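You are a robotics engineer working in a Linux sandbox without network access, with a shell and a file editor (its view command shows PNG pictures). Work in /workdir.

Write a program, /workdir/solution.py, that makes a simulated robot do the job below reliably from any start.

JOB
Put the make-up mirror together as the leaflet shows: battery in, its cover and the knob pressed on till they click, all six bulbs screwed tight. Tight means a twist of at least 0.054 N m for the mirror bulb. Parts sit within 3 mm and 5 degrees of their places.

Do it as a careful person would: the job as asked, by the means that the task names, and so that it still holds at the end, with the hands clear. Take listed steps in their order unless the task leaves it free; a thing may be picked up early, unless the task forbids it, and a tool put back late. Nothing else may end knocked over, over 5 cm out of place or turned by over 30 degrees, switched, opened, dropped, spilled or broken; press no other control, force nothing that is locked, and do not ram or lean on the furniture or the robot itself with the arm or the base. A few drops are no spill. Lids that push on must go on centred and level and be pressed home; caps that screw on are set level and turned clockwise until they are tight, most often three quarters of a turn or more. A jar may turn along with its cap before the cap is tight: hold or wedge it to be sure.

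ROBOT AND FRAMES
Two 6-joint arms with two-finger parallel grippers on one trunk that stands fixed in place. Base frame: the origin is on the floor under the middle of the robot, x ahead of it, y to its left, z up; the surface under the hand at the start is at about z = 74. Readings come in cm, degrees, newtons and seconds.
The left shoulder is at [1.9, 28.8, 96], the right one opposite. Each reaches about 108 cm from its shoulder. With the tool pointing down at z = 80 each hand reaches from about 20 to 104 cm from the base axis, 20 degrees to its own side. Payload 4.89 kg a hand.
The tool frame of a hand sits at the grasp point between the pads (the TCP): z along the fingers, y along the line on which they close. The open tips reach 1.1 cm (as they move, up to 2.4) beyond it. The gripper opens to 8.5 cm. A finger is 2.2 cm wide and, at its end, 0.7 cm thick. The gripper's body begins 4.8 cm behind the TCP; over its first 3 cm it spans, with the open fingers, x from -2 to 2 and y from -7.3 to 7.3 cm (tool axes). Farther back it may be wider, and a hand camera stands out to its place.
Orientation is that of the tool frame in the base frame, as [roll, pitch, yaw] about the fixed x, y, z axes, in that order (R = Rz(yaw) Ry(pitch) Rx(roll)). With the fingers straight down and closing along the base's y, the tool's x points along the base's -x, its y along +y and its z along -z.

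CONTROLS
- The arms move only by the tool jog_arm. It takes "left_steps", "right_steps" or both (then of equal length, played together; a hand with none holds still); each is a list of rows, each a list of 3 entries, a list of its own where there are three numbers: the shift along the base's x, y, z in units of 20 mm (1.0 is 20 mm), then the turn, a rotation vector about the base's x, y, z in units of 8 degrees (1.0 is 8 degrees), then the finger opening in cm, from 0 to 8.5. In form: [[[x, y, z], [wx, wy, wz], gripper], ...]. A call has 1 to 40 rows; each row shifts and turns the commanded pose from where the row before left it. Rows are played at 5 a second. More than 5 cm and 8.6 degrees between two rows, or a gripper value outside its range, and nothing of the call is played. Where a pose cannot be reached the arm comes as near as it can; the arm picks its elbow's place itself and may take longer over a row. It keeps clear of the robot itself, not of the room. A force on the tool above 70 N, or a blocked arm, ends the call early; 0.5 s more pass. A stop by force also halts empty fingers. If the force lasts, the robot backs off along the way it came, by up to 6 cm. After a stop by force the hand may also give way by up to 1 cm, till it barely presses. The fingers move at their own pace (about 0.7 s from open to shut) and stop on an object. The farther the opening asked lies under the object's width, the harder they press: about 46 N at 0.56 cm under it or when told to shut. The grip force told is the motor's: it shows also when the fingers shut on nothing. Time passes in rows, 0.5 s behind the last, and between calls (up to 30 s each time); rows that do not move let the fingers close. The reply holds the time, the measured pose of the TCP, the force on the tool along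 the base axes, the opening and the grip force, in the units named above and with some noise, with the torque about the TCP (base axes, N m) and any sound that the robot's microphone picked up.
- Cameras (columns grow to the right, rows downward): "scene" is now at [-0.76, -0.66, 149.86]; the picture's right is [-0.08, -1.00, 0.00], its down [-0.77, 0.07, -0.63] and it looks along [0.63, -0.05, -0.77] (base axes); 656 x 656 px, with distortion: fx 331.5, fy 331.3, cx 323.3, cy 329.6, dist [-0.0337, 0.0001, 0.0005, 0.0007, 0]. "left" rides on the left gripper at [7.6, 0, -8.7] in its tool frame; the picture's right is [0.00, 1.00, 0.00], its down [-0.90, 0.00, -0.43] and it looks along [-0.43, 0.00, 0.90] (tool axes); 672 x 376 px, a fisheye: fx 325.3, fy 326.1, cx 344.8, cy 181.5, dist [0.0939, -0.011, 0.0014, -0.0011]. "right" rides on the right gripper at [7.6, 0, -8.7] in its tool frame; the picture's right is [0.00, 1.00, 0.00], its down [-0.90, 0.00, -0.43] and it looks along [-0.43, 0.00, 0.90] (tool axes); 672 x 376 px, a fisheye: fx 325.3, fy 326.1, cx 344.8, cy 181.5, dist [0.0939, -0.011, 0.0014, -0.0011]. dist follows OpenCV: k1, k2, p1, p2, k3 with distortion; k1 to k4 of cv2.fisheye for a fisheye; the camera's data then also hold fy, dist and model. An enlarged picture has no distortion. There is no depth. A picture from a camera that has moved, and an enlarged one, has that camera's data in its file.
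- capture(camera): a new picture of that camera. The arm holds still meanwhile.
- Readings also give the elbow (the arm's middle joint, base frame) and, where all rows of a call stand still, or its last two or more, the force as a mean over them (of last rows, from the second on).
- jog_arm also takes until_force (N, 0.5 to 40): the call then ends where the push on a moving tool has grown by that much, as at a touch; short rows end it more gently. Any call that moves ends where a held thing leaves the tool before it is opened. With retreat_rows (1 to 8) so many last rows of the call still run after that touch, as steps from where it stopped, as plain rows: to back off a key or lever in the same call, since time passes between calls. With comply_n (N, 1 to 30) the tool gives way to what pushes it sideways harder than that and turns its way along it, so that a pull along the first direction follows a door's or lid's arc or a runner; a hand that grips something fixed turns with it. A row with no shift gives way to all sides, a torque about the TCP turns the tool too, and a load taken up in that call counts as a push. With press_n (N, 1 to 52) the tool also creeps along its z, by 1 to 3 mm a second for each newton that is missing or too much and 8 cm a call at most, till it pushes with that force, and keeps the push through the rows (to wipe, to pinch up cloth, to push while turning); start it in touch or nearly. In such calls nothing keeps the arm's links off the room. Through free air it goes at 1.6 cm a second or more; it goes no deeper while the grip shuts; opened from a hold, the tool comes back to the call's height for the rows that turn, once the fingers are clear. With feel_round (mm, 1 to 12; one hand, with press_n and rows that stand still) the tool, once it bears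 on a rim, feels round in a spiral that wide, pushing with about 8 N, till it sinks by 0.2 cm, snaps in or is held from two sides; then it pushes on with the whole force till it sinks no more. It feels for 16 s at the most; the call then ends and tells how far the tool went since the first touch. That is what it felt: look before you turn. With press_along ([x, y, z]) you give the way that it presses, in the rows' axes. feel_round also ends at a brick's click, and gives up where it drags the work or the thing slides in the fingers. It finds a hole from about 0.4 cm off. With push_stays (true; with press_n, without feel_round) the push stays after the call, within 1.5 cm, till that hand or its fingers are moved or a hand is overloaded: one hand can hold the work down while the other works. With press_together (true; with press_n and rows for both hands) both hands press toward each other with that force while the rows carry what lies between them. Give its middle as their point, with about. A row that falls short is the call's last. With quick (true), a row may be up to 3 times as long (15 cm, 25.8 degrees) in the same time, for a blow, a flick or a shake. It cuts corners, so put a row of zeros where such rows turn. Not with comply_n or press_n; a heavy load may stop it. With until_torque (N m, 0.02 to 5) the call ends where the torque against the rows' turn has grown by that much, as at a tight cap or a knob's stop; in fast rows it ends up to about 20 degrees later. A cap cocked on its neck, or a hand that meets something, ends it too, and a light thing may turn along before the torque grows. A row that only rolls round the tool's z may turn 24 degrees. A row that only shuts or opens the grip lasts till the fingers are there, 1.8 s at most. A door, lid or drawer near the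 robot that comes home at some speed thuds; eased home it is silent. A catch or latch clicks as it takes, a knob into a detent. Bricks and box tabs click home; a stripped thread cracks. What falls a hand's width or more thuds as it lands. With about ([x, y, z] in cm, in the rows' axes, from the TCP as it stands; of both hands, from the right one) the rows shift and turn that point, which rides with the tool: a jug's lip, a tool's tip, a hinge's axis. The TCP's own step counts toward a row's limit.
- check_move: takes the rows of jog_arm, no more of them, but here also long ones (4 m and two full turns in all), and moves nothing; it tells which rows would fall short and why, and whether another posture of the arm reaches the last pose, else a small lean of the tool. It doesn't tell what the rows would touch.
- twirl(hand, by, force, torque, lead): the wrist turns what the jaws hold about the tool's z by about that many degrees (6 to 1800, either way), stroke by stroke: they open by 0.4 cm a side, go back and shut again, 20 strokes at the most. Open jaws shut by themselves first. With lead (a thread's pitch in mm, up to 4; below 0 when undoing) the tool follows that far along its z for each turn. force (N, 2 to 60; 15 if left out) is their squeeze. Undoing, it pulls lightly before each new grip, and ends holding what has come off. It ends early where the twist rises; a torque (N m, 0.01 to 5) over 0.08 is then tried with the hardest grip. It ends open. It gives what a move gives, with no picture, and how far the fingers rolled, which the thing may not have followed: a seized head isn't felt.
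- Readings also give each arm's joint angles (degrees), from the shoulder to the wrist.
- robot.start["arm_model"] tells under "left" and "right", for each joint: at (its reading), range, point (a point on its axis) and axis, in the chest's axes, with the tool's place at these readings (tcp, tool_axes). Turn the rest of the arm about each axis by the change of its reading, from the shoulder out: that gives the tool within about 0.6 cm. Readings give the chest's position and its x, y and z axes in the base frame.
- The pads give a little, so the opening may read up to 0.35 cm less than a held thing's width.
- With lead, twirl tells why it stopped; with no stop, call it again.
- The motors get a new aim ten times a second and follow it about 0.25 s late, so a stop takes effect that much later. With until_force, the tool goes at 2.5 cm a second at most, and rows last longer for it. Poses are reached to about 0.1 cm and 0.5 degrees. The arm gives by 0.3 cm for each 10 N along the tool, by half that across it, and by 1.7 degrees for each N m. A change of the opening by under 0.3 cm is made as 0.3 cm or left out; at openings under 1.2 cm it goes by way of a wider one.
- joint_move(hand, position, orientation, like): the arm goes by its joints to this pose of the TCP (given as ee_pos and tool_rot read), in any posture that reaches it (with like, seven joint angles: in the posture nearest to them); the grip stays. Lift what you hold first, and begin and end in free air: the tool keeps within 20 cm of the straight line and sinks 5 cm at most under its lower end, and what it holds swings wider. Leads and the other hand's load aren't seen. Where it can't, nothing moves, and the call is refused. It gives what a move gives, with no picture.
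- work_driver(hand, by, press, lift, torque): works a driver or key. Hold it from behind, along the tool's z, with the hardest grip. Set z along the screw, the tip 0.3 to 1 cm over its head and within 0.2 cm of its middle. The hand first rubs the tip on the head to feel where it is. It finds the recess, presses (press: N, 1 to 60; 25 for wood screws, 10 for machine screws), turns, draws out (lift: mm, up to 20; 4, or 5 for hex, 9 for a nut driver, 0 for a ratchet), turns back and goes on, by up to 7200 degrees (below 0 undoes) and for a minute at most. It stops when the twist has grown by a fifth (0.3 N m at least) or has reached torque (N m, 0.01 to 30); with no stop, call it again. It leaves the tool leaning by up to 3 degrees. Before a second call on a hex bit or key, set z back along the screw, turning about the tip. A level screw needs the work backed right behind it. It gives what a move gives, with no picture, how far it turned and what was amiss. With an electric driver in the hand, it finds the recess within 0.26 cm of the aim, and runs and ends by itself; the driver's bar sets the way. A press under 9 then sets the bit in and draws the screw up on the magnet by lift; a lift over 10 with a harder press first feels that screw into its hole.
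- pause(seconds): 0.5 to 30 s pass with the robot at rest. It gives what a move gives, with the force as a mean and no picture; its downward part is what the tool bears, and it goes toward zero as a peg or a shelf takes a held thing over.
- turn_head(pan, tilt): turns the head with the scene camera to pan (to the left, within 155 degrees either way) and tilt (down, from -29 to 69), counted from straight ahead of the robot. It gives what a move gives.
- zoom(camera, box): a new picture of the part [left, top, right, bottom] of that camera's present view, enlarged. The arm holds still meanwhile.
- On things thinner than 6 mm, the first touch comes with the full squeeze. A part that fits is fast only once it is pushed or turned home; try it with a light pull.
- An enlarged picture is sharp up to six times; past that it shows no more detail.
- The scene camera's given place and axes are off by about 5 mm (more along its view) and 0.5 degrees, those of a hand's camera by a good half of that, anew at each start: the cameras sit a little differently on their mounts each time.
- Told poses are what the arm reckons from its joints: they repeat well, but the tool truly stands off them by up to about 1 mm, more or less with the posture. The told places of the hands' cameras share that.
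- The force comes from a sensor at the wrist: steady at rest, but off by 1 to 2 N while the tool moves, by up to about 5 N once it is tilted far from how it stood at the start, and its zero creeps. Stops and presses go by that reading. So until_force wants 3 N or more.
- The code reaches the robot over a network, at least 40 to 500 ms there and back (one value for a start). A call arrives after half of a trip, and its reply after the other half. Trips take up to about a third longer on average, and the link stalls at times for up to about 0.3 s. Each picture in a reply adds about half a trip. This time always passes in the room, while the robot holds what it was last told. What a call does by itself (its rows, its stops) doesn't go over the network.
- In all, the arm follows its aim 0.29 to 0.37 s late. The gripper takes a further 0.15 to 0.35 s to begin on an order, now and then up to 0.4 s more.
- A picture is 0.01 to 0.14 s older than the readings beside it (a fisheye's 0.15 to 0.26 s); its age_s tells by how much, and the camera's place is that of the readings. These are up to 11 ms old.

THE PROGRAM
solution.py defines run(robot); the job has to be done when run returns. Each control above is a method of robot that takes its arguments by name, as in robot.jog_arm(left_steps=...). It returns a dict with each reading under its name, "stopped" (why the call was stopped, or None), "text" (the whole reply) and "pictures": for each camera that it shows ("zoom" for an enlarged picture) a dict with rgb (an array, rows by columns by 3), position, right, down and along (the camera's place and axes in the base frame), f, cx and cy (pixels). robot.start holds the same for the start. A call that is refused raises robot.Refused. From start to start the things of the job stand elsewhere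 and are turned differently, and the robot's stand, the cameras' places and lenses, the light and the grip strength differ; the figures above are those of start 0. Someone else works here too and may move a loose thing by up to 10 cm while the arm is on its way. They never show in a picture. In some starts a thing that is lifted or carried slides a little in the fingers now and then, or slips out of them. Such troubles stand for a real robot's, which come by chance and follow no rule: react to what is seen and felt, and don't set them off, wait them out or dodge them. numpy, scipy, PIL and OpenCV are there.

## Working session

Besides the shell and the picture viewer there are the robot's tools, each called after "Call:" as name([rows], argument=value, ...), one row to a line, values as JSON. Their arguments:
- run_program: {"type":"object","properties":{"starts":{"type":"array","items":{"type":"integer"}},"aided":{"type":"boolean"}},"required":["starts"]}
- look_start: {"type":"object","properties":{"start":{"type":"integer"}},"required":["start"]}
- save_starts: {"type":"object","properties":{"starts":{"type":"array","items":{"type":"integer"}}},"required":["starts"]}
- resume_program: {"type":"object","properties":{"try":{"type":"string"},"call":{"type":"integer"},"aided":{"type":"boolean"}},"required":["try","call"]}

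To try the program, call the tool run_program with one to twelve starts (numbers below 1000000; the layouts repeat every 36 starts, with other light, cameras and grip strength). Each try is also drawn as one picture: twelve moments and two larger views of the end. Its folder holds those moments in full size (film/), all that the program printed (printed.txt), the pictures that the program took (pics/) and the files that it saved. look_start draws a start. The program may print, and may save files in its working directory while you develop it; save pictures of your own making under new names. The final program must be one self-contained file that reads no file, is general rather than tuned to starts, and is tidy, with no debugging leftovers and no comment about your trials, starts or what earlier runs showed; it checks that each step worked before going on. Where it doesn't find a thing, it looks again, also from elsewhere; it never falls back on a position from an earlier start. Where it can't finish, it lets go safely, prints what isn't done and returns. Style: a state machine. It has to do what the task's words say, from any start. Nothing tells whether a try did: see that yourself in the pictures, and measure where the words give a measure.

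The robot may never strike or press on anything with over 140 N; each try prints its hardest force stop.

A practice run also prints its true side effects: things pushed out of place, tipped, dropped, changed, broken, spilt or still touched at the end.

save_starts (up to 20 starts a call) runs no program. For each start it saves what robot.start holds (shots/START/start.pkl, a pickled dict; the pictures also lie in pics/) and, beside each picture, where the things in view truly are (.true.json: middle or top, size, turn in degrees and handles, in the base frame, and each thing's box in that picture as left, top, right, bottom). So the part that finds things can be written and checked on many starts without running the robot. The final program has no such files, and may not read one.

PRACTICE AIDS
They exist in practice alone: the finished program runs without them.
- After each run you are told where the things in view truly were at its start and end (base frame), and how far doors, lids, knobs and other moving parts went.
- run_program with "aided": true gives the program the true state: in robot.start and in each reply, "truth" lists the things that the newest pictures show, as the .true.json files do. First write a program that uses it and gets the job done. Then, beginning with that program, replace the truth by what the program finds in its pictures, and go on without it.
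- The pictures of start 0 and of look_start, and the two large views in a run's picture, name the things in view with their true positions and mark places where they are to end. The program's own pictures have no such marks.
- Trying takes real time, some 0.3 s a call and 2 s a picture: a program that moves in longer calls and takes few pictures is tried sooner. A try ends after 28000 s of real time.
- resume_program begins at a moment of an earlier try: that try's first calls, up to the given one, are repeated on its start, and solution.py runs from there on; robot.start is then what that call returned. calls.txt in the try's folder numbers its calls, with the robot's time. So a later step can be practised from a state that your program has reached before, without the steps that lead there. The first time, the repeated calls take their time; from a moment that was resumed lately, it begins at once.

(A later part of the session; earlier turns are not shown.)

```bash
cd /workdir && sed -n 1,270p dev/src/f_work.py
```

```text
# ---------------------------------------------------------------- the steps of the job

SURVEY_SPOTS = np.array([(8, -3), (33, 2), (20, 14), (-6, 10), (-14, -10), (20, -14), (44, -10), (42, 22), (-35, 5)])
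# How far above its place a part may come to rest and still count as being in it.
ENGAGED = {'battery': 0.3, 'cover': 0.45, 'knob': 0.3, 'bulb': 0.55, 'frame': 1.0}
NUDGES = [(0, 0), (0.17, 0), (-0.17, 0), (0, 0.17), (0, -0.17)]
TIGHT = 0.075           # N m; the job asks for 0.054
PITCH = 0.3
THREAD_START = 0.35     # how deep a bulb's tip goes into a socket before it has to be turned
FIRST_TURN = (75, 240)  # the least and the most that a bulb is turned before it is let go
PULL = 2.0              # N that a bulb has to bear before it is let go


class Worker:
    """The steps of the job. Each checks its result, and raises a Setback if that is wrong."""

    def __init__(self, robot):
        self.arms, self.scene = Arms(robot), Scene()
        self.hand = HANDS[0]        # the hand at work,
        self.held = None            # the thing in it,
        self.hold = None            # that thing's pose in the tool frame
        self.width = None           # and the width by which it is held
        self.last_seen = None       # where a lost part was last seen
        self.calibrated = []
        self.moves = 0              # how often a thing was taken
        self.rng = np.random.default_rng(0)

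    # -- moving

    def space(self, hand, more=()):
        carried = self.held if hand == self.hand else None
        load = placed(self.hold, BLOCKS[carried.kind]) if carried else []
        return Space(hand, self.scene.blocks(carried) + list(more), self.arms.joints(OTHER[hand]),
                     self.arms.opening(hand), load)

    def route(self, hand, q):
        """A way to these joint angles; a longer one leads up first and passes over whatever may lie about."""
        start, near, high = self.arms.joints(hand), self.space(hand), self.space(hand, self.scene.clutter())
        if np.isnan(q).any():
            return None
        if np.abs(q - start).max() > 15 and near.gaps(q)[0] > -0.45:
            ends = [near.way_out(end, high) for end in (start, q)]
            across = None if any(end is None for end in ends) else high.route(*ends)
            if across is not None:
                return [start, *across, q]
        return near.route(start, q)

    def travel(self, hand, q):
        route = self.route(hand, q)
        if route is None:
            raise Setback(f'there is no free way for the {hand} arm')
        self.arms.follow(hand, route, 0.5 if self.held and self.held.kind in ('frame', 'foot') else 1.0)

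    def reach(self, tool, sign):
        self.travel(self.hand, backward(self.hand, tool, sign)[0])

    def take_turn(self, hand, park=PARKS[0]):
        """Makes this the hand at work, with the other one parked."""
        if np.abs(self.arms.joints(OTHER[hand]) - park).max() > 5:
            if park is not PARKS[0] or self.route(OTHER[hand], park) is None:
                self.travel(hand, PARKS[0])
            self.travel(OTHER[hand], park)
        self.hand = hand

    def park(self):
        self.travel(self.hand, PARKS[0])
        self.travel(OTHER[self.hand], PARKS[0])

    # -- looking

    def locate(self):
        """Finds board, foot, frame and leaflet from high above."""
        for hand in HANDS:
            tool = self.arms.tool(hand)
            self.arms.line(hand, shift(0, 0, max(110 - tool[2, 3], 0)) @ tool, 4)
        views = []
        for change in ([0, 0, 0, 0, 0, 0], [0, 0, 0, 22, 0, 0], [-25, 0, 0, 0, 0, -25], [20, 0, 0, -15, 0, 20]):
            for hand in HANDS:
                self.travel(hand, PARKS[0] + change)
                views.append(self.arms.picture(hand))
            board, quality = find_board(views)
            note('board', quality, board)  # DEV
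            if quality > GOOD_FIT:
                self.scene.things = [Thing('board', board), Thing('foot', board @ FOOT_ON_BOARD),
                                     Thing('frame', board @ FRAME_IN_CRADLE),
                                     Thing('leaflet', find_leaflet(views, board)[0])]
                return views
        raise Setback('the parts board was not found')

    def calibrate(self, hand):
        """Learns how the hand's camera is mounted, by turning it round over the board."""
        board, foot, frame = (self.scene.one(kind) for kind in ('board', 'foot', 'frame'))
        self.take_turn(hand)
        space = self.space(hand, self.scene.clutter())
        for spot in [(0, -3), (8, -3), (15, -2), (23, -2), (30, -4)]:
            q = backward(hand, board.pose @ shift(*spot, 14) @ turn(X, 180), 1.0)[0]
            stations = np.array([[*q[:5], roll] for roll in (-120, 0, 120)])
            if not workable(stations).all() or q[2] < 16 or space.gaps(stations).min() < 1:
                continue
            views = []
            for q in stations:
                self.travel(hand, q)
                views.append(self.arms.picture(hand))
            error, poses, quality = calibrate(views, [foot, board], [foot, frame])
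            note('calibrate', hand, quality, step_between(CAMERA, error @ CAMERA), items=[('foot', poses[0])])  # DEV
            if quality > GOOD_FIT:
                self.arms.mount_error[hand] = error
                foot.pose, board.pose = poses
                frame.pose = board.pose @ FRAME_IN_CRADLE
                self.calibrated.append(hand)
                return
        raise Setback(f'the {hand} camera could not be calibrated')

    def look_down_on(self, spot):
        """A picture from above a spot of the board, or None if no hand can get there."""
        ways = list(product((0, 15, 30), range(0, 360, 45)))
        tools = np.array([self.scene.one('board').pose @ shift(*spot, 0) @ turn(Z, heading) @ turn(X, 180 - lean)
                          @ shift(0, 3, -36) @ inverse(CAMERA) for lean, heading in ways])
        dislike = [lean / 15 + 0.5 * (heading % 180 > 0) for lean, heading in ways]
        options = []
        for hand in HANDS:
            space = Space(hand, self.scene.blocks() + self.scene.clutter(), PARKS[0], 8.5)
            cost, _, q = postures(space, tools[:, None], -1.0)
            cost += dislike + effort(q, self.arms.joints(hand)) + (hand != self.hand)
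            options.append((cost.min(), hand, q[cost.argmin()]))
        cost, hand, q = min(options, key=lambda option: option[0])
        if not np.isfinite(cost):
            return None
        self.take_turn(hand)
        self.travel(hand, q)
        if self.arms.jaws[hand] < 8.4:
            self.arms.grip(hand, 8.5)
        return self.arms.picture(hand)

    def spot_of(self, pose):
        return moved(inverse(self.scene.one('board').pose), pose[:3, 3])[:2]

    def missing(self):
        return [kind for kind, count in COUNT.items() if len(self.scene.every(kind)) < count]

    def survey(self):
        """Looks from one spot after the other until all loose parts are known; gives the views."""
        spots = SURVEY_SPOTS
        if self.last_seen is not None:
            near = self.spot_of(self.last_seen)
            spots = [near, *sorted(spots + self.rng.uniform(-4, 4, spots.shape), key=lambda s: np.hypot(*(s - near)))]
        views = []
        for spot in spots:
            view = self.look_down_on(spot) if self.missing() else None
            if view is None:
                continue
            views.append(view)
            note('survey', spot, view=view)  # DEV
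            for kind in self.missing():
                misses = 0
                for point in likely_spots(view, self.scene, kind):
                    thing = recognise(self.arms.enlarged(self.hand, point, 5.5), self.scene, kind, point)
                    misses += thing is None
                    self.scene.things += [thing] if thing else []
                    if kind not in self.missing() or misses == 2:
                        break
        self.last_seen = self.scene.one('foot').pose
        return views

    def find_again(self, thing):
        """Looks for the foot or the frame around where it was."""
        for aside in ((0, 0), (7, -7), (-7, -7)):
            view = self.look_down_on(self.spot_of(thing.pose) + aside)
            pose, quality = find_moved(view, self.scene, thing) if view else (None, 0)
            note('find again', thing.kind, quality, view=view, items=[(thing.kind, pose)] if view else [])  # DEV
            if quality > GOOD_FIT + 0.1:
                return self.scene.update(thing, pose)
        raise Setback(f'the {thing.kind} was not found')

    def lose(self, thing, why):
        """Forgets where a thing is, so that it is looked for again."""
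        if thing is self.held:
            self.scene.update(thing, self.arms.tool(self.hand) @ self.hold)
            self.held = None
        self.last_seen, thing.lost, thing.place = thing.pose, True, None
        if thing.kind in COUNT:
            self.scene.things.remove(thing)
        return Setback(f'the {thing.kind} {why}')

    def look_again_at(self, thing):
        """Measures a thing from close by."""
        blockers = self.scene.blockers(thing)
        if thing.kind in ('frame', 'foot'):
            view = self.arms.picture(self.hand)
            doubt = (0.4, 0.4, 0, 0, 0, 1.5) if is_level(thing.pose) else (0.4, 0.4, 0.3, 1.5, 1.5, 1.5)
            pose, quality = fit([view], SHAPE[thing.kind], thing.pose, doubt, blockers)
        else:
            view = self.arms.enlarged(self.hand, thing.pose[:3, 3], 6.0)
            if thing.place is None:
                pose, quality = fit_resting(view, self.scene, thing.kind, thing.pose, blockers)
            else:
                pose, quality = fit([view], SHAPE[thing.kind], thing.pose, (0.15, 0.15, 0.02, 1, 1, 0), blockers)
        note('again', thing.kind, quality, step_between(thing.pose, pose), view=view, items=[(thing.kind, pose)])  # DEV
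        if quality < GOOD_FIT or (thing.place is not None and distance(pose, thing.pose) > 0.6):
            raise self.lose(thing, 'is not where it was')
        self.scene.update(thing, pose)

    def look_at_held(self, view):
        """Measures how the held thing sits between the pads, be it as it was taken or after a slide."""
        kind, tool = self.held.kind, self.arms.tool(self.hand)
        about = tool @ shift(*self.hold[:3, 3]) if kind in COUNT else tool
        doubt = (0.15, 0.03, 0.1, 3, 4, 3) if kind == 'bulb' else (0.15, 0.03, 0.02, 0.1, 0.2, 0.3)
        slide = np.array([0.55, 0, 0.45, 0, 10, 0])
        pose, quality = fit([view], SHAPE[kind], tool @ self.hold, doubt, about=about)
        slid, slid_quality = fit([view], SHAPE[kind], tool @ self.hold, doubt + slide, about=about)
        note('held', kind, quality, slid_quality, step_between(self.hold, inverse(tool) @ pose), step_between(self.hold, inverse(tool) @ slid), view=view, items=[(kind, pose), (kind, slid)])  # DEV
        if slid_quality > quality + (0.08 if kind in SIZE else 0.05 if kind == 'bulb' else 0):
            pose, quality = slid, slid_quality
        if quality < 0.3:
            raise Setback(f'the {kind} cannot be made out between the fingers')
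        self.hold = inverse(tool) @ pose

    def look_at_goal(self, goal):
        """Measures the held thing, and under it the thing that is to take it."""
        held, base = self.held, goal.base
        view = (self.arms.enlarged(self.hand, goal.pose[:3, 3], 9) if held.kind in COUNT
                else self.arms.picture(self.hand))
        self.look_at_held(view)
        if goal.place is None:
            return
        blockers = self.scene.blockers(base, held) + [(view.tool @ self.hold, SHAPE[held.kind])]
        seen, quality = fit([view], SHAPE[base.kind], base.pose, (0.25, 0.25, 0, 0, 0, 0.6), blockers,
                            shift(*goal.pose[:3, 3]))
        note('base', base.kind, quality, step_between(base.pose, seen), view=view, items=[(base.kind, seen)])  # DEV
        if quality > GOOD_FIT:
            self.scene.update(base, seen)
        elif held.kind in SIZE:
            base.lost = True
            raise Setback('the foot is not where it was')

    # -- taking and putting

    def check_hold(self):
        if abs(self.arms.opening(self.hand) - self.width) > 0.6 or self.arms.squeeze(self.hand) < 4:
            raise self.lose(self.held, 'is no longer held')

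    def take(self, thing, plan):
        """Looks at the thing from close by, grips it and lifts it."""
        arms, hand, grasp = self.arms, plan.hand, plan.grasp
        self.moves += 1
        note('take', thing.kind, hand, plan.cost, grasp.dislike, plan.sign, plan.park[0], plan.goal.place)  # DEV
        self.take_turn(hand, plan.park)
        if arms.jaws[hand] > opening_for(grasp.width):
            arms.grip(hand, opening_for(grasp.width))
        self.reach(thing.pose @ grasp.look, plan.sign)
        arms.grip(hand, opening_for(grasp.width))
        self.look_again_at(thing)
        space = Space(hand, self.scene.blocks(thing), plan.park, opening_for(grasp.width))
        if space.rate(pick_stations(thing.pose, [grasp]), plan.sign, SLACK)[0][0] < 0:
            raise Setback(f'the {thing.kind} lies differently from what was planned for')
        tool = thing.pose @ grasp.tool
        arms.settle(hand, tool @ shift(0, 0, -2.5), 0.1)
        if arms.line(hand, tool, 0.3, 1, until_force=6):
            arms.line(hand, arms.tool(hand) @ shift(0, 0, -3), 0.7, 1)
            raise self.lose(thing, 'lies differently: the fingers met something')
        arms.settle(hand, tool, 0.08)
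        arms.grip(hand, grasp.width - 0.4 if thing.kind == 'bulb' else 0)
        note('gripped', thing.kind, arms.opening(hand), arms.now[hand + '_gripper_force'], arms.force(hand))  # DEV
        self.held, self.width, thing.place = thing, grasp.width, None
        self.hold = inverse(arms.tool(hand)) @ thing.pose
        self.hold[1, 3] = inverse(grasp.tool)[1, 3]
        self.check_hold()
        arms.line(hand, shift(0, 0, LIFT) @ arms.tool(hand), 0.5, 1)
```

```bash
cd /workdir && sed -n 271,520p dev/src/f_work.py; cat dev/lib.py; cat dev/ev.sh; cat dev/resume.py
```

```text
        self.check_hold()
        if thing.kind not in COUNT:
            self.look_at_held(arms.picture(hand))

    def placing(self, goals):
        """The goal that the hand can best bring its thing to as it is held, and the wrist's sign; or None."""
        space = Space(self.hand, self.scene.blocks(self.held), self.arms.joints(OTHER[self.hand]),
                      opening_for(self.width))
        cost, sign, q = postures(space, put_stations(goals, inverse(self.hold)), SLACK)
        cost += [goal.dislike for goal in goals] + effort(q, self.arms.joints(self.hand))
        return (goals[cost.argmin()], sign[cost.argmin()]) if np.isfinite(cost.min()) else None

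    def put(self, goals):
        """Carries the held thing to one of the goals, lines it up by sight and lets go of it there."""
        thing, nudges, choice = self.held, list(NUDGES), None
        for _ in range(len(NUDGES) + 4):
            choice = (choice and self.placing([choice[0]])) or self.placing(goals)
            if not choice or not nudges:
                break
            goal, sign = choice
            self.reach(self.tool_over(goal, goal.hover), sign)
            self.check_hold()
            self.look_at_goal(goal)
            off = step_between(self.arms.tool(self.hand), self.tool_over(goal, goal.hover))
            if np.abs(off / [1, 1, 1, 6, 6, 6]).max() < 0.5 and self.lower(goal, nudges.pop(0)):
                return self.let_go(goal)
        raise Setback(f'the {thing.kind} could not be brought into its place')

    def set_aside(self):
        """Puts the held thing down where it can be taken up again."""
        thing = self.held
        rings = self.scene.ring_goals(self.scene.free_rings(thing)) if thing.kind == 'bulb' else []
        self.put(rings if rings and self.placing(rings) else self.scene.resting_goals(thing))

    def set_down(self):
        """Lowers the held thing straight down until it bears, and lets go of it."""
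        arms, hand = self.arms, self.hand
        arms.line(hand, shift(0, 0, TABLE_Z - arms.tool(hand)[2, 3]) @ arms.tool(hand), 0.4, 1, until_force=5)
        setback = self.lose(self.held, 'had to be set down')
        arms.grip(hand, opening_for(self.width))
        arms.line(hand, arms.tool(hand) @ shift(0, 0, -3.5), 0.5, 1)
        raise setback

    def tool_over(self, goal, height):
        return shift(0, 0, height) @ goal.pose @ inverse(self.hold)

    def lower(self, goal, nudge):
        """Lowers the held thing until it bears; if it has not gone into its place, lifts it again and says so."""
        arms, hand, kind = self.arms, self.hand, self.held.kind
        across = unit(arms.tool(hand)[:3, 1] * (1, 1, 0))
        aside = shift(*(nudge[0] * np.cross(across, Z) + nudge[1] * across))

        def above():
            return arms.tool(hand)[2, 3] - self.tool_over(goal, 0)[2, 3]

        arms.settle(hand, aside @ self.tool_over(goal, goal.hover - 0.6), 0.04)
        arms.sounds.clear()
        note('above', arms.force(hand), items=[(kind, arms.tool(hand) @ self.hold)])  # DEV
        arms.line(hand, aside @ self.tool_over(goal, -0.12 if goal.place else -0.6), 0.15, 1, until_force=5)
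        note('lowered', above(), arms.force(hand), arms.sounds, items=[(kind, arms.tool(hand) @ self.hold)])  # DEV
        if goal.place == 'seat' and above() > ENGAGED[kind]:
            arms.play(hand, [], 2, press_n=8, press_along=[0, 0, -1], feel_round=3)
            note('felt', above(), step_between(self.tool_over(goal, 0), arms.tool(hand)), arms.force(hand), arms.sounds, items=[(kind, arms.tool(hand) @ self.hold)])  # DEV
            arms.play(hand, (0, 0, 0.2, 0, 0, 0), 1)
        self.check_hold()
        if goal.place is None or above() < ENGAGED[kind]:
            return True
        arms.line(hand, shift(0, 0, goal.hover - above()) @ arms.tool(hand), 0.5, 1)
        return False

    def let_go(self, goal):
        arms, hand, thing = self.arms, self.hand, self.held
        self.held, thing.place = None, goal.place
        self.scene.update(thing, goal.base.pose @ SEAT['frame'] if (thing.kind, goal.place) == ('frame', 'seat')
                          else goal.pose)
        arms.grip(hand, opening_for(self.width))
        arms.line(hand, arms.tool(hand) @ shift(0, 0, -3.5), 0.5, 1)
        note('let go', arms.force(hand), arms.sounds, items=[(thing.kind, thing.pose)])  # DEV
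        if goal.place is not None:
            self.check_place(thing)

    def check_place(self, thing):
        """Makes sure by sight that a thing sits where it was put."""
        view = (self.arms.enlarged(self.hand, thing.pose[:3, 3], 6) if thing.kind in COUNT
                else self.arms.picture(self.hand))
        about = thing.pose @ shift(0, -11.5 * (thing.kind == 'frame'), 0)
        pose, quality = fit([view], SHAPE[thing.kind], thing.pose, (0.2, 0.2, 0.2, 2, 2, 2),
                            self.scene.blockers(thing), about)
        off = distance(about, pose @ inverse(thing.pose) @ about)
        note('placed', thing.kind, quality, off, step_between(thing.pose, pose), view=view, items=[(thing.kind, pose)])  # DEV
        if quality < 0.35 or off > 0.6:
            raise self.lose(thing, 'did not stay in its place')

    def press(self, thing):
        """Presses a part down with the shut fingertips until it clicks."""
        arms, hand, top = self.arms, self.hand, thing.pose @ shift(0, 0, SIZE[thing.kind][2] / 2)
        ways = list(product((0, 12, -12, 25, -25), range(0, 360, 30)))
        tools = np.array([top @ turn(Z, heading) @ turn(X, 180) @ turn(Y, tilt)
                          @ shift(0.9 * np.sign(tilt), 0, -tip_reach(0)) for tilt, heading in ways])
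        stations = np.stack([shift(0, 0, height) @ tools for height in (0.0, 2.0)], 1)
        options = []
        for hand in HANDS:
            cost, sign, q = postures(Space(hand, self.scene.blocks(thing), PARKS[0], 0), stations)
            cost += [abs(tilt) / 8 for tilt, _ in ways] + 2 * effort(q, arms.joints(hand))
            options.append((cost.min(), hand, sign[cost.argmin()], *stations[cost.argmin()]))
        cost, hand, sign, touching, hovering = min(options, key=lambda option: option[0])
        if not np.isfinite(cost):
            raise Setback(f'the {thing.kind} cannot be reached to press it')
        self.take_turn(hand)
        arms.line(hand, shift(0, 0, 1.5) @ arms.tool(hand))
        arms.grip(hand, 0)
        self.reach(hovering, sign)
        arms.settle(hand, hovering, 0.08)
        arms.line(hand, shift(0, 0, -0.3) @ touching, 0.2, until_force=5)
        note('touch', step_between(touching, arms.tool(hand)), arms.force(hand), arms.sounds)  # DEV
        for force in (14, 23, 32, 41, 48, 52):
            arms.play(hand, [], 6, press_n=force, press_along=[0, 0, -1])
            note('press', force, step_between(touching, arms.tool(hand)), arms.force(hand), arms.sounds)  # DEV
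            if arms.clicked():
                break
        arms.settle(hand, hovering, 0.3)
        if not arms.clicked():
            raise self.lose(thing, 'did not click')
        thing.fast = True

    # -- screwing

    def look_at_socket(self, index):
        """Measures the standing frame, above all around one socket, and the bulb in the hand."""
        frame, tool = self.scene.one('frame'), self.arms.tool(self.hand)
        mouth = frame.pose @ shift(*SOCKETS[index], SOCKET_MOUTH)
        views = [self.arms.picture(self.hand), self.arms.enlarged(self.hand, moved(mouth, (0, 0, 2)), 4.5)]
        blockers = self.scene.blockers(frame, self.held)
        if self.held:
            self.look_at_held(views[1])
            blockers.append((tool @ self.hold, SHAPE['bulb']))
        seen, quality = fit(views, SHAPE['frame'], frame.pose, (0.3, 0.1, 0.3, 0.6, 1.0, 0.4), blockers, mouth)
        if quality < GOOD_FIT:
            seen, quality = fit(views, SHAPE['frame'], frame.pose, (1.2, 0.1, 1.2, 1.0, 5.0, 0.5), blockers, mouth)
        note('socket', index, quality, step_between(mouth, seen @ inverse(frame.pose) @ mouth), view=views[0], items=[('frame', seen)])  # DEV
        note('', view=views[1], items=[('frame', seen)])  # DEV
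        if quality < GOOD_FIT:
            raise Setback('the frame is not where it was')
        self.scene.update(frame, seen)

    def start_thread(self, index):
        """Sets the held bulb into a socket, turns it until the thread holds it and lets go of it."""
        arms, hand, bulb, frame = self.arms, self.hand, self.held, self.scene.one('frame')
        for nudge in [(0, 0), *NUDGES]:
            stroke = self.scene.stroke(frame.pose, index, hand, arms.joints(OTHER[hand]), inverse(self.hold),
                                       bulb, SLACK)
            note('stroke', index, stroke.sign, stroke.start, stroke.length)  # DEV
            if stroke.length < FIRST_TURN[0]:
                break
            angles = np.arange(0, min(stroke.length, FIRST_TURN[1]) + 1, 7.5)
            start = stroke.start + (stroke.length - angles[-1]) / 2

            def tool_at(depth, angle=0.0):
                return (in_socket(frame.pose, index, depth) @ shift(*nudge, 0) @ turn(Z, -start - angle)
                        @ inverse(self.hold))

            self.reach(tool_at(-1.5), stroke.sign)
            self.check_hold()
            for _ in range(3):
                before = arms.tool(hand)
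                self.look_at_socket(index)
                arms.settle(hand, tool_at(-0.7), 0.04)
                if np.linalg.norm(np.cross(arms.tool(hand)[:3, 3] - before[:3, 3], frame.pose[:3, 2])) < 0.25:
                    break
            if self.turn_in(tool_at, angles):
                self.held, bulb.place = None, ('socket', index)
                bulb.pose = in_socket(frame.pose, index, THREAD_START + PITCH * angles[-1] / 360)
                arms.grip(hand, opening_for(3.4))
                arms.line(hand, arms.tool(hand) @ shift(0, 0, -4), 0.7, 1)
                return
            self.check_hold()
        raise Setback('the bulb did not catch in its socket')

    def turn_in(self, tool_at, angles):
        """Pushes the bulb lightly on the thread and turns it; unless it then resists a pull, draws it out again."""
        arms, hand, frame = self.arms, self.hand, self.scene.one('frame')
        outward = frame.pose[:3, 2]

        def depth():
            return (tool_at(0) @ self.hold - arms.tool(hand) @ self.hold)[:3, 3] @ outward

        # The frame gives way to the push, the more so the higher up it is pushed.
        pushed = THREAD_START + 0.1 + 0.008 * ((tool_at(0) @ self.hold)[2, 3] - BOARD_Z - FOOT_HEIGHT)
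        free = arms.steady_force(hand) @ outward
        arms.line(hand, tool_at(pushed), 0.15, 1, until_force=5)
        note('in', depth(), pushed, bool(arms.now['stopped']), arms.steady_force(hand) @ outward - free, items=[('bulb', arms.tool(hand) @ self.hold), ('frame', frame.pose)])  # DEV
        if depth() > THREAD_START - 0.2:
            tools = np.array([tool_at(pushed + PITCH * angle / 360, angle) for angle in angles])
            arms.play(hand, step_between(tools[:-1], tools[1:]), 1)
            note('turned', depth(), arms.now['stopped'], arms.steady_force(hand) @ outward - free, arms.sounds, items=[('bulb', arms.tool(hand) @ self.hold), ('frame', frame.pose)])  # DEV
            for _ in range(8):
                arms.play(hand, (*0.14 * outward, 0, 0, 0), 1)
                pull = free - arms.steady_force(hand) @ outward
                note('pull', depth(), pull)  # DEV
                if pull > PULL:
                    rest = THREAD_START + PITCH * angles[-1] / 360
                    arms.play(hand, (*(depth() - rest) * outward, 0, 0, 0), 1)
                    return True
        arms.line(hand, shift(*(depth() + 1.5) * outward) @ arms.tool(hand), 0.4, 1, until_force=6)
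        return False

    def tighten(self, index, plan):
        """Twirls the bulb in a socket until it has twice stood up to the twist."""
        arms, hand, frame, bulb = self.arms, plan.hand, self.scene.one('frame'), self.scene.at(('socket', index))
        depth = -moved(inverse(in_socket(frame.pose, index, 0)), bulb.pose[:3, 3])[2]

        angle = min(plan.length - 2 * STROKE_STEP, 120)

        def tool_at(depth):
            return in_socket(frame.pose, index, depth) @ turn(Z, -plan.start - (plan.length - angle) / 2) @ AXIAL_GRASP

        self.take_turn(hand, plan.park)
        if arms.jaws[hand] != opening_for(3.4):
            arms.grip(hand, opening_for(3.4))
        self.reach(tool_at(-3.5), plan.sign)
        self.look_at_socket(index)
        arms.settle(hand, tool_at(-2.0), 0.05)
        stopped, stalls = arms.line(hand, tool_at(depth), 0.4, 1, until_force=6), 0
        total = []  # DEV
        for _ in range(0 if stopped else 18):
            arms.settle(hand, tool_at(depth), 0.08)
            reply = arms.call('twirl', hand=hand, by=float(angle), force=10, torque=TIGHT, lead=10 * PITCH)
            stopped, rolled = reply['stopped'] or '', abs(reply['fingers rolled'])
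            total.append(round(rolled) if not stopped else (round(rolled), stopped[:14]))  # DEV
            depth = min(depth + PITCH * rolled / 360, BULB_TIP - BULB_COLLAR)
            stalls = (stalls + 1 if rolled < 10 else 1) if 'twist' in stopped else 0
            if stalls == 2 or 'nothing' in stopped:
                break
        note('twirled', index, total, depth, arms.sounds, items=[('bulb', in_socket(frame.pose, index)), ('frame', frame.pose)])  # DEV
        arms.grip(hand, opening_for(3.4))
        arms.line(hand, arms.tool(hand) @ shift(0, 0, -4), 0.7, 1)
        bulb.pose = in_socket(frame.pose, index, BULB_TIP - BULB_COLLAR if stalls == 2 else depth)
        self.check_place(bulb)
        if stalls < 2:
            raise Setback('the bulb did not get tight')
        bulb.fast = True
import sys,time,pickle,glob,os; sys.path.insert(0,'/workdir/dev')
for f in sorted(glob.glob('/workdir/dev/src/*.py'))+['/workdir/dev/truthscene.py','/workdir/dev/note.py']: exec(compile(open(f).read(),f,'exec'))
from sh import tile,small
np.set_printoptions(precision=2,suppress=True,linewidth=200)
RUNS=sorted(glob.glob('/workdir/runs/009_*')+glob.glob('/workdir/runs/010_*'),key=lambda r:int(r.split('start')[1]))
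def load(r):
    D=pickle.load(open(r+'/data.pkl','rb')); return D['log'],scene_from_truth(D['truth'])
def mk(p,err=np.eye(4)): return View(p,p['hand'],p['tool'],p['opening'],err)
def draw(view,items,k=2,blockers=(),crop=None,label=''):
    a=cv2.resize(view.picture['rgb'][:,:,::-1],None,fx=k,fy=k,interpolation=cv2.INTER_CUBIC); allp=[]
    a=(255*(a/255.)**.8).astype(np.uint8)
    for shape,pose in items:
        o=Outline(view,shape,pose,blockers,500); allp.append(o.pixels)
        for u in o.pixels: cv2.circle(a,tuple(int(round(v)) for v in (u+.5)*k-.5),1 if k>2 else 0,(0,0,255),-1)
    if crop:
        P=np.vstack(allp)*k
        if len(P):
            c=(P.min(0)+P.max(0))/2; x,y=np.clip(c-crop/2,0,np.maximum(np.array(a.shape[1::-1])-crop,0)).astype(int); a=a[y:y+crop,x:x+crop].copy()
        else: a=a[:crop,:crop].copy()
    cv2.putText(a,label,(4,16),0,.5,(0,255,255),1)
    return a

def loadlog(r):
    L=pickle.load(open(glob.glob('/workdir/runs/%s*/log.pkl'%r)[0] if '/' not in r else r,'rb'))
    for p in L: p['rgb']=cv2.imdecode(p['rgb'],1)
    return L
def mkv(p): return View(p,p['hand'],p['tool'],p['opening'],p['mount'])
def scene_of(p):
    sc=Scene(); sc.things=[Thing(*t) for t in p['things']]; return sc
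def state(r,n=None):
    S=pickle.load(open(glob.glob('/workdir/runs/%s/states.pkl'%r)[0],'rb')); d=pickle.loads(S[max(S) if n is None else n])
    sc=Scene(); sc.things=[Thing(**t) for t in d['things']]; return sc,d
def parts(sp,q):
    T,links=forward(sp.hand,q); arm=link_balls(links); balls=np.concatenate([arm,moved(T,sp.tool[:,:3])],1)
    radii=np.r_[BALL_RADII,sp.tool[:,3]]; link=np.r_[LINK_OF_BALL,np.full(len(sp.tool),8)]
    own=lambda a,b: ball_gap(balls[:,a],radii[a],balls[:,b],radii[b])
    free=link>=2; room=block_gaps(balls[:,free],sp.blocks)-(radii+1.6*(link<8))[free]
    rob=block_gaps(balls[:,free],ROBOT_BLOCKS)-(radii+1.6*(link<8))[free]
    return dict(room=room.min(1),link=link[free][room.argmin(1)],robot=rob.min(1),own52=own(link>=5,link<=2)-3.3,own834=own(link==8,(link==3)|(link==4))-2,other=ball_gap(balls,radii,sp.other,sp.other_radii)-3.5)
#!/bin/bash
# usage: ev.sh RUN  -> setbacks of all starts
for d in /workdir/runs/$1*; do echo "== $(basename $d) $(tail -1 $d/notes.txt)"; grep SETBACK $d/notes.txt | cut -c1-${2:-170} | awk '{k=$4$5$6$7$8$9$10; if(k!=p) print; p=k}'; done
import sys,pickle,base64,glob
r,n=sys.argv[1],int(sys.argv[2])
S=pickle.load(open(glob.glob('/workdir/runs/%s*/states.pkl'%r)[0],'rb'))
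s=''.join(open(f).read() for f in sorted(glob.glob('/workdir/dev/src/*.py')))+open('/workdir/dev/note.py').read()
s+='RESUME=(%d,%r)\n'%(n,base64.b64encode(S[n]))
if len(sys.argv)>3: s+=open(sys.argv[3]).read()
open('/workdir/solution.py','w').write(s); compile(s,'s','exec')
```

```bash
cd /workdir && cat dev/truthscene.py dev/lay.py; cat dev/x2.py; ls dev; ls shots | tr '\n' ' '; nproc
```

```text
def scene_from_truth(T):
    sc=Scene(); by=lambda n:[t for t in T if t['name']==n]
    P=lambda t:shift(*t['centre'])@turn(Z,t['yaw'])
    fr=by('mirror frame')[0]
    board=P(fr)@shift(24.5,4.5,-3.9) if not by('mirror foot') else P(by('mirror foot')[0])@shift(0,0,-2.6)
    sc.things+=[Thing('board',board),Thing('foot',board@FOOT_ON_BOARD),Thing('frame',board@FRAME_IN_CRADLE)]
    lf=by('mirror leaflet')
    sc.things.append(Thing('leaflet',P(lf[0])@shift(0,0,-13.3) if lf else board@shift(-2,26.5,-.8)))
    for n,k in (('mirror battery','battery'),('battery cover','cover'),('dimmer knob','knob')):
        for t in by(n):
            p=P(t)
            if t['tilt']>2:
                c=(inverse(board)@p)[:3,3]; d=np.abs(c[:2]-BOARD_MIDDLE)-BOARD_SIZE/2; i=np.argmax(d); o=np.zeros(3); o[i]=np.sign(c[i]-BOARD_MIDDLE[i]); o=board[:3,:3]@o
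                p=stepped(p,np.r_[0,0,0,np.cross(Z,o)*t['tilt']])
            sc.things.append(Thing(k,p))
    for t in by('mirror bulb'):
        p=P(t)@turn(X,t['tilt'])@shift(0,0,.9); th=Thing('bulb',p)
        if t['tilt']<10: th.place=('ring',int(np.argmin([distance(sc.ring_pose(i),p) for i in range(6)])))
        sc.things.append(th)
    return sc
import json,glob,pickle,numpy as np
def truth(s):
    out={}
    best=[]
    for f in glob.glob('/workdir/shots/%d/pics/*.true.json'%s):
        for t in json.load(open(f))['things']:
            if not any(u['name']==t['name'] and np.allclose(u['centre'],t['centre'],atol=.05) for u in best): best.append(t)
    return best
if __name__=='__main__':
  for s in range(20):
    T=truth(s); f=[t for t in T if t['name']=='mirror foot']
    if not f: print(s,'no foot',[(t['name'],t['centre'],t['yaw']) for t in T if 'board' in t['name']]); continue
    f=f[0]
    a=np.radians(f['yaw']); R=np.array([[np.cos(a),-np.sin(a)],[np.sin(a),np.cos(a)]])
    st=pickle.load(open('shots/%d/start.pkl'%s,'rb'))
    L=lambda t:'(%.0f,%.0f|%d,%d)'%(*((np.array(t['centre'][:2])-f['centre'][:2])@R),(t['yaw']-f['yaw']+180)%360-180,t['tilt'])
    print(s,f['centre'][:2],f['yaw'],'head' if 'head pan, tilt' in st else 'room',' '.join(t['name'].split()[-1][:3]+L(t) for t in T if t['name'] not in('mirror foot','mirror parts board','mirror frame')))
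    print('     L',st['left_ee_pos'],st['left_tool_rot'],'R',st['right_ee_pos'],st['right_tool_rot'])
def run(robot):
    note.start(robot); w=Worker(robot); note.worker=w; A=w.arms; h='left'
    w.scene.things=[]
    blk=[block((90,0,45),(140,300,100))]
    def go(q):
        r=Space(h,blk,A.joints('right'),3.4).route(A.joints(h),np.array(q,float)); A.follow(h,r)
    def short(t): return [l for l in t.split('\n') if not l.startswith(('left_','right_','chest','clock','head'))]
    def rows(qs):
        P=forward(h,qs)[0]; S=step_between(np.concatenate([[A.tool(h)],P[:-1]]),P)
        return [[(s[:3]/2).tolist(),(s[3:]/8).tolist(),3.4] for s in S]
    out=[]
    try:
        A.line(h,shift(0,0,6)@A.tool(h)); A.line('right',shift(0,0,6)@A.tool('right'))
        w.travel('right',PARKS[0]); A.grip(h,3.4)
        q0=np.array([43.62,0.23,122.13,47.52,-124.53,132.19]); go(q0); note('at',A.joints(h))
        rng=np.random.default_rng(1)
        q1=np.array([50.28,8.7,96.06,28.29,-158,-72])
        note(short(robot.check_move(left_steps=rows(np.linspace(q0,q1,40)))['text']))
        A.play(h,step_between(forward(h,np.linspace(q0,q1,41))[0][:-1],forward(h,np.linspace(q0,q1,41))[0][1:]))
        note(A.joints(h),A.now['stopped'],short(A.now['text']),list(A.now))
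        A.play(h,(-.2,0,0,0,0,0),1); note(A.joints(h),A.now['stopped'],short(A.now['text']))
        for sign in (-1,1):
            base=np.array([30,-10,110,90,sign*90,0.]); go(base); base=A.joints(h); note('base',base)
            for k in range(150):
                q=base.copy(); q[3]=rng.uniform(-70,265); q[5]=rng.uniform(-168,168); q[4]=sign*rng.uniform(90,115)
                q2=q.copy(); q2[4]=sign*172
                qs=np.vstack([np.linspace(base,q,13)[1:],np.linspace(q,q2,29)[1:]])
                try: t=robot.check_move(left_steps=rows(qs))['text']
                except robot.Refused as e: t='REF '+str(e)
                out.append((qs,t))
                if k<4: note(q,short(t))
    except Setback as e: note('SETBACK',e)
    finally: pickle.dump(out,open('chk.pkl','wb')); note.end()
base0.py
build.sh
cal.pkl
collect.py
e1.py
e2.py
e3.py
e4.py
ev.sh
kin0.py
lay.py
lib.py
note.py
pp.sh
rect.py
resume.py
sh.py
shapefit.py
sheet.py
show.py
show2.py
src
src_v1
t_a.py
t_b.py
t_c.py
t_d.py
t_e.py
t_f.py
t_f1.py
t_f2.py
t_f3.py
t_g.py
t_kin.py
t_p2.py
t_plan.py
t_v1.py
t_v2.py
t_v3.py
t_v4.py
t_v5.py
t_v6.py
t_v7.py
truthscene.py
x0.py
x1.py
x2.py
0 1 10 11 12 13 14 15 16 17 18 19 2 3 4 5 6 7 8 9 2
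```

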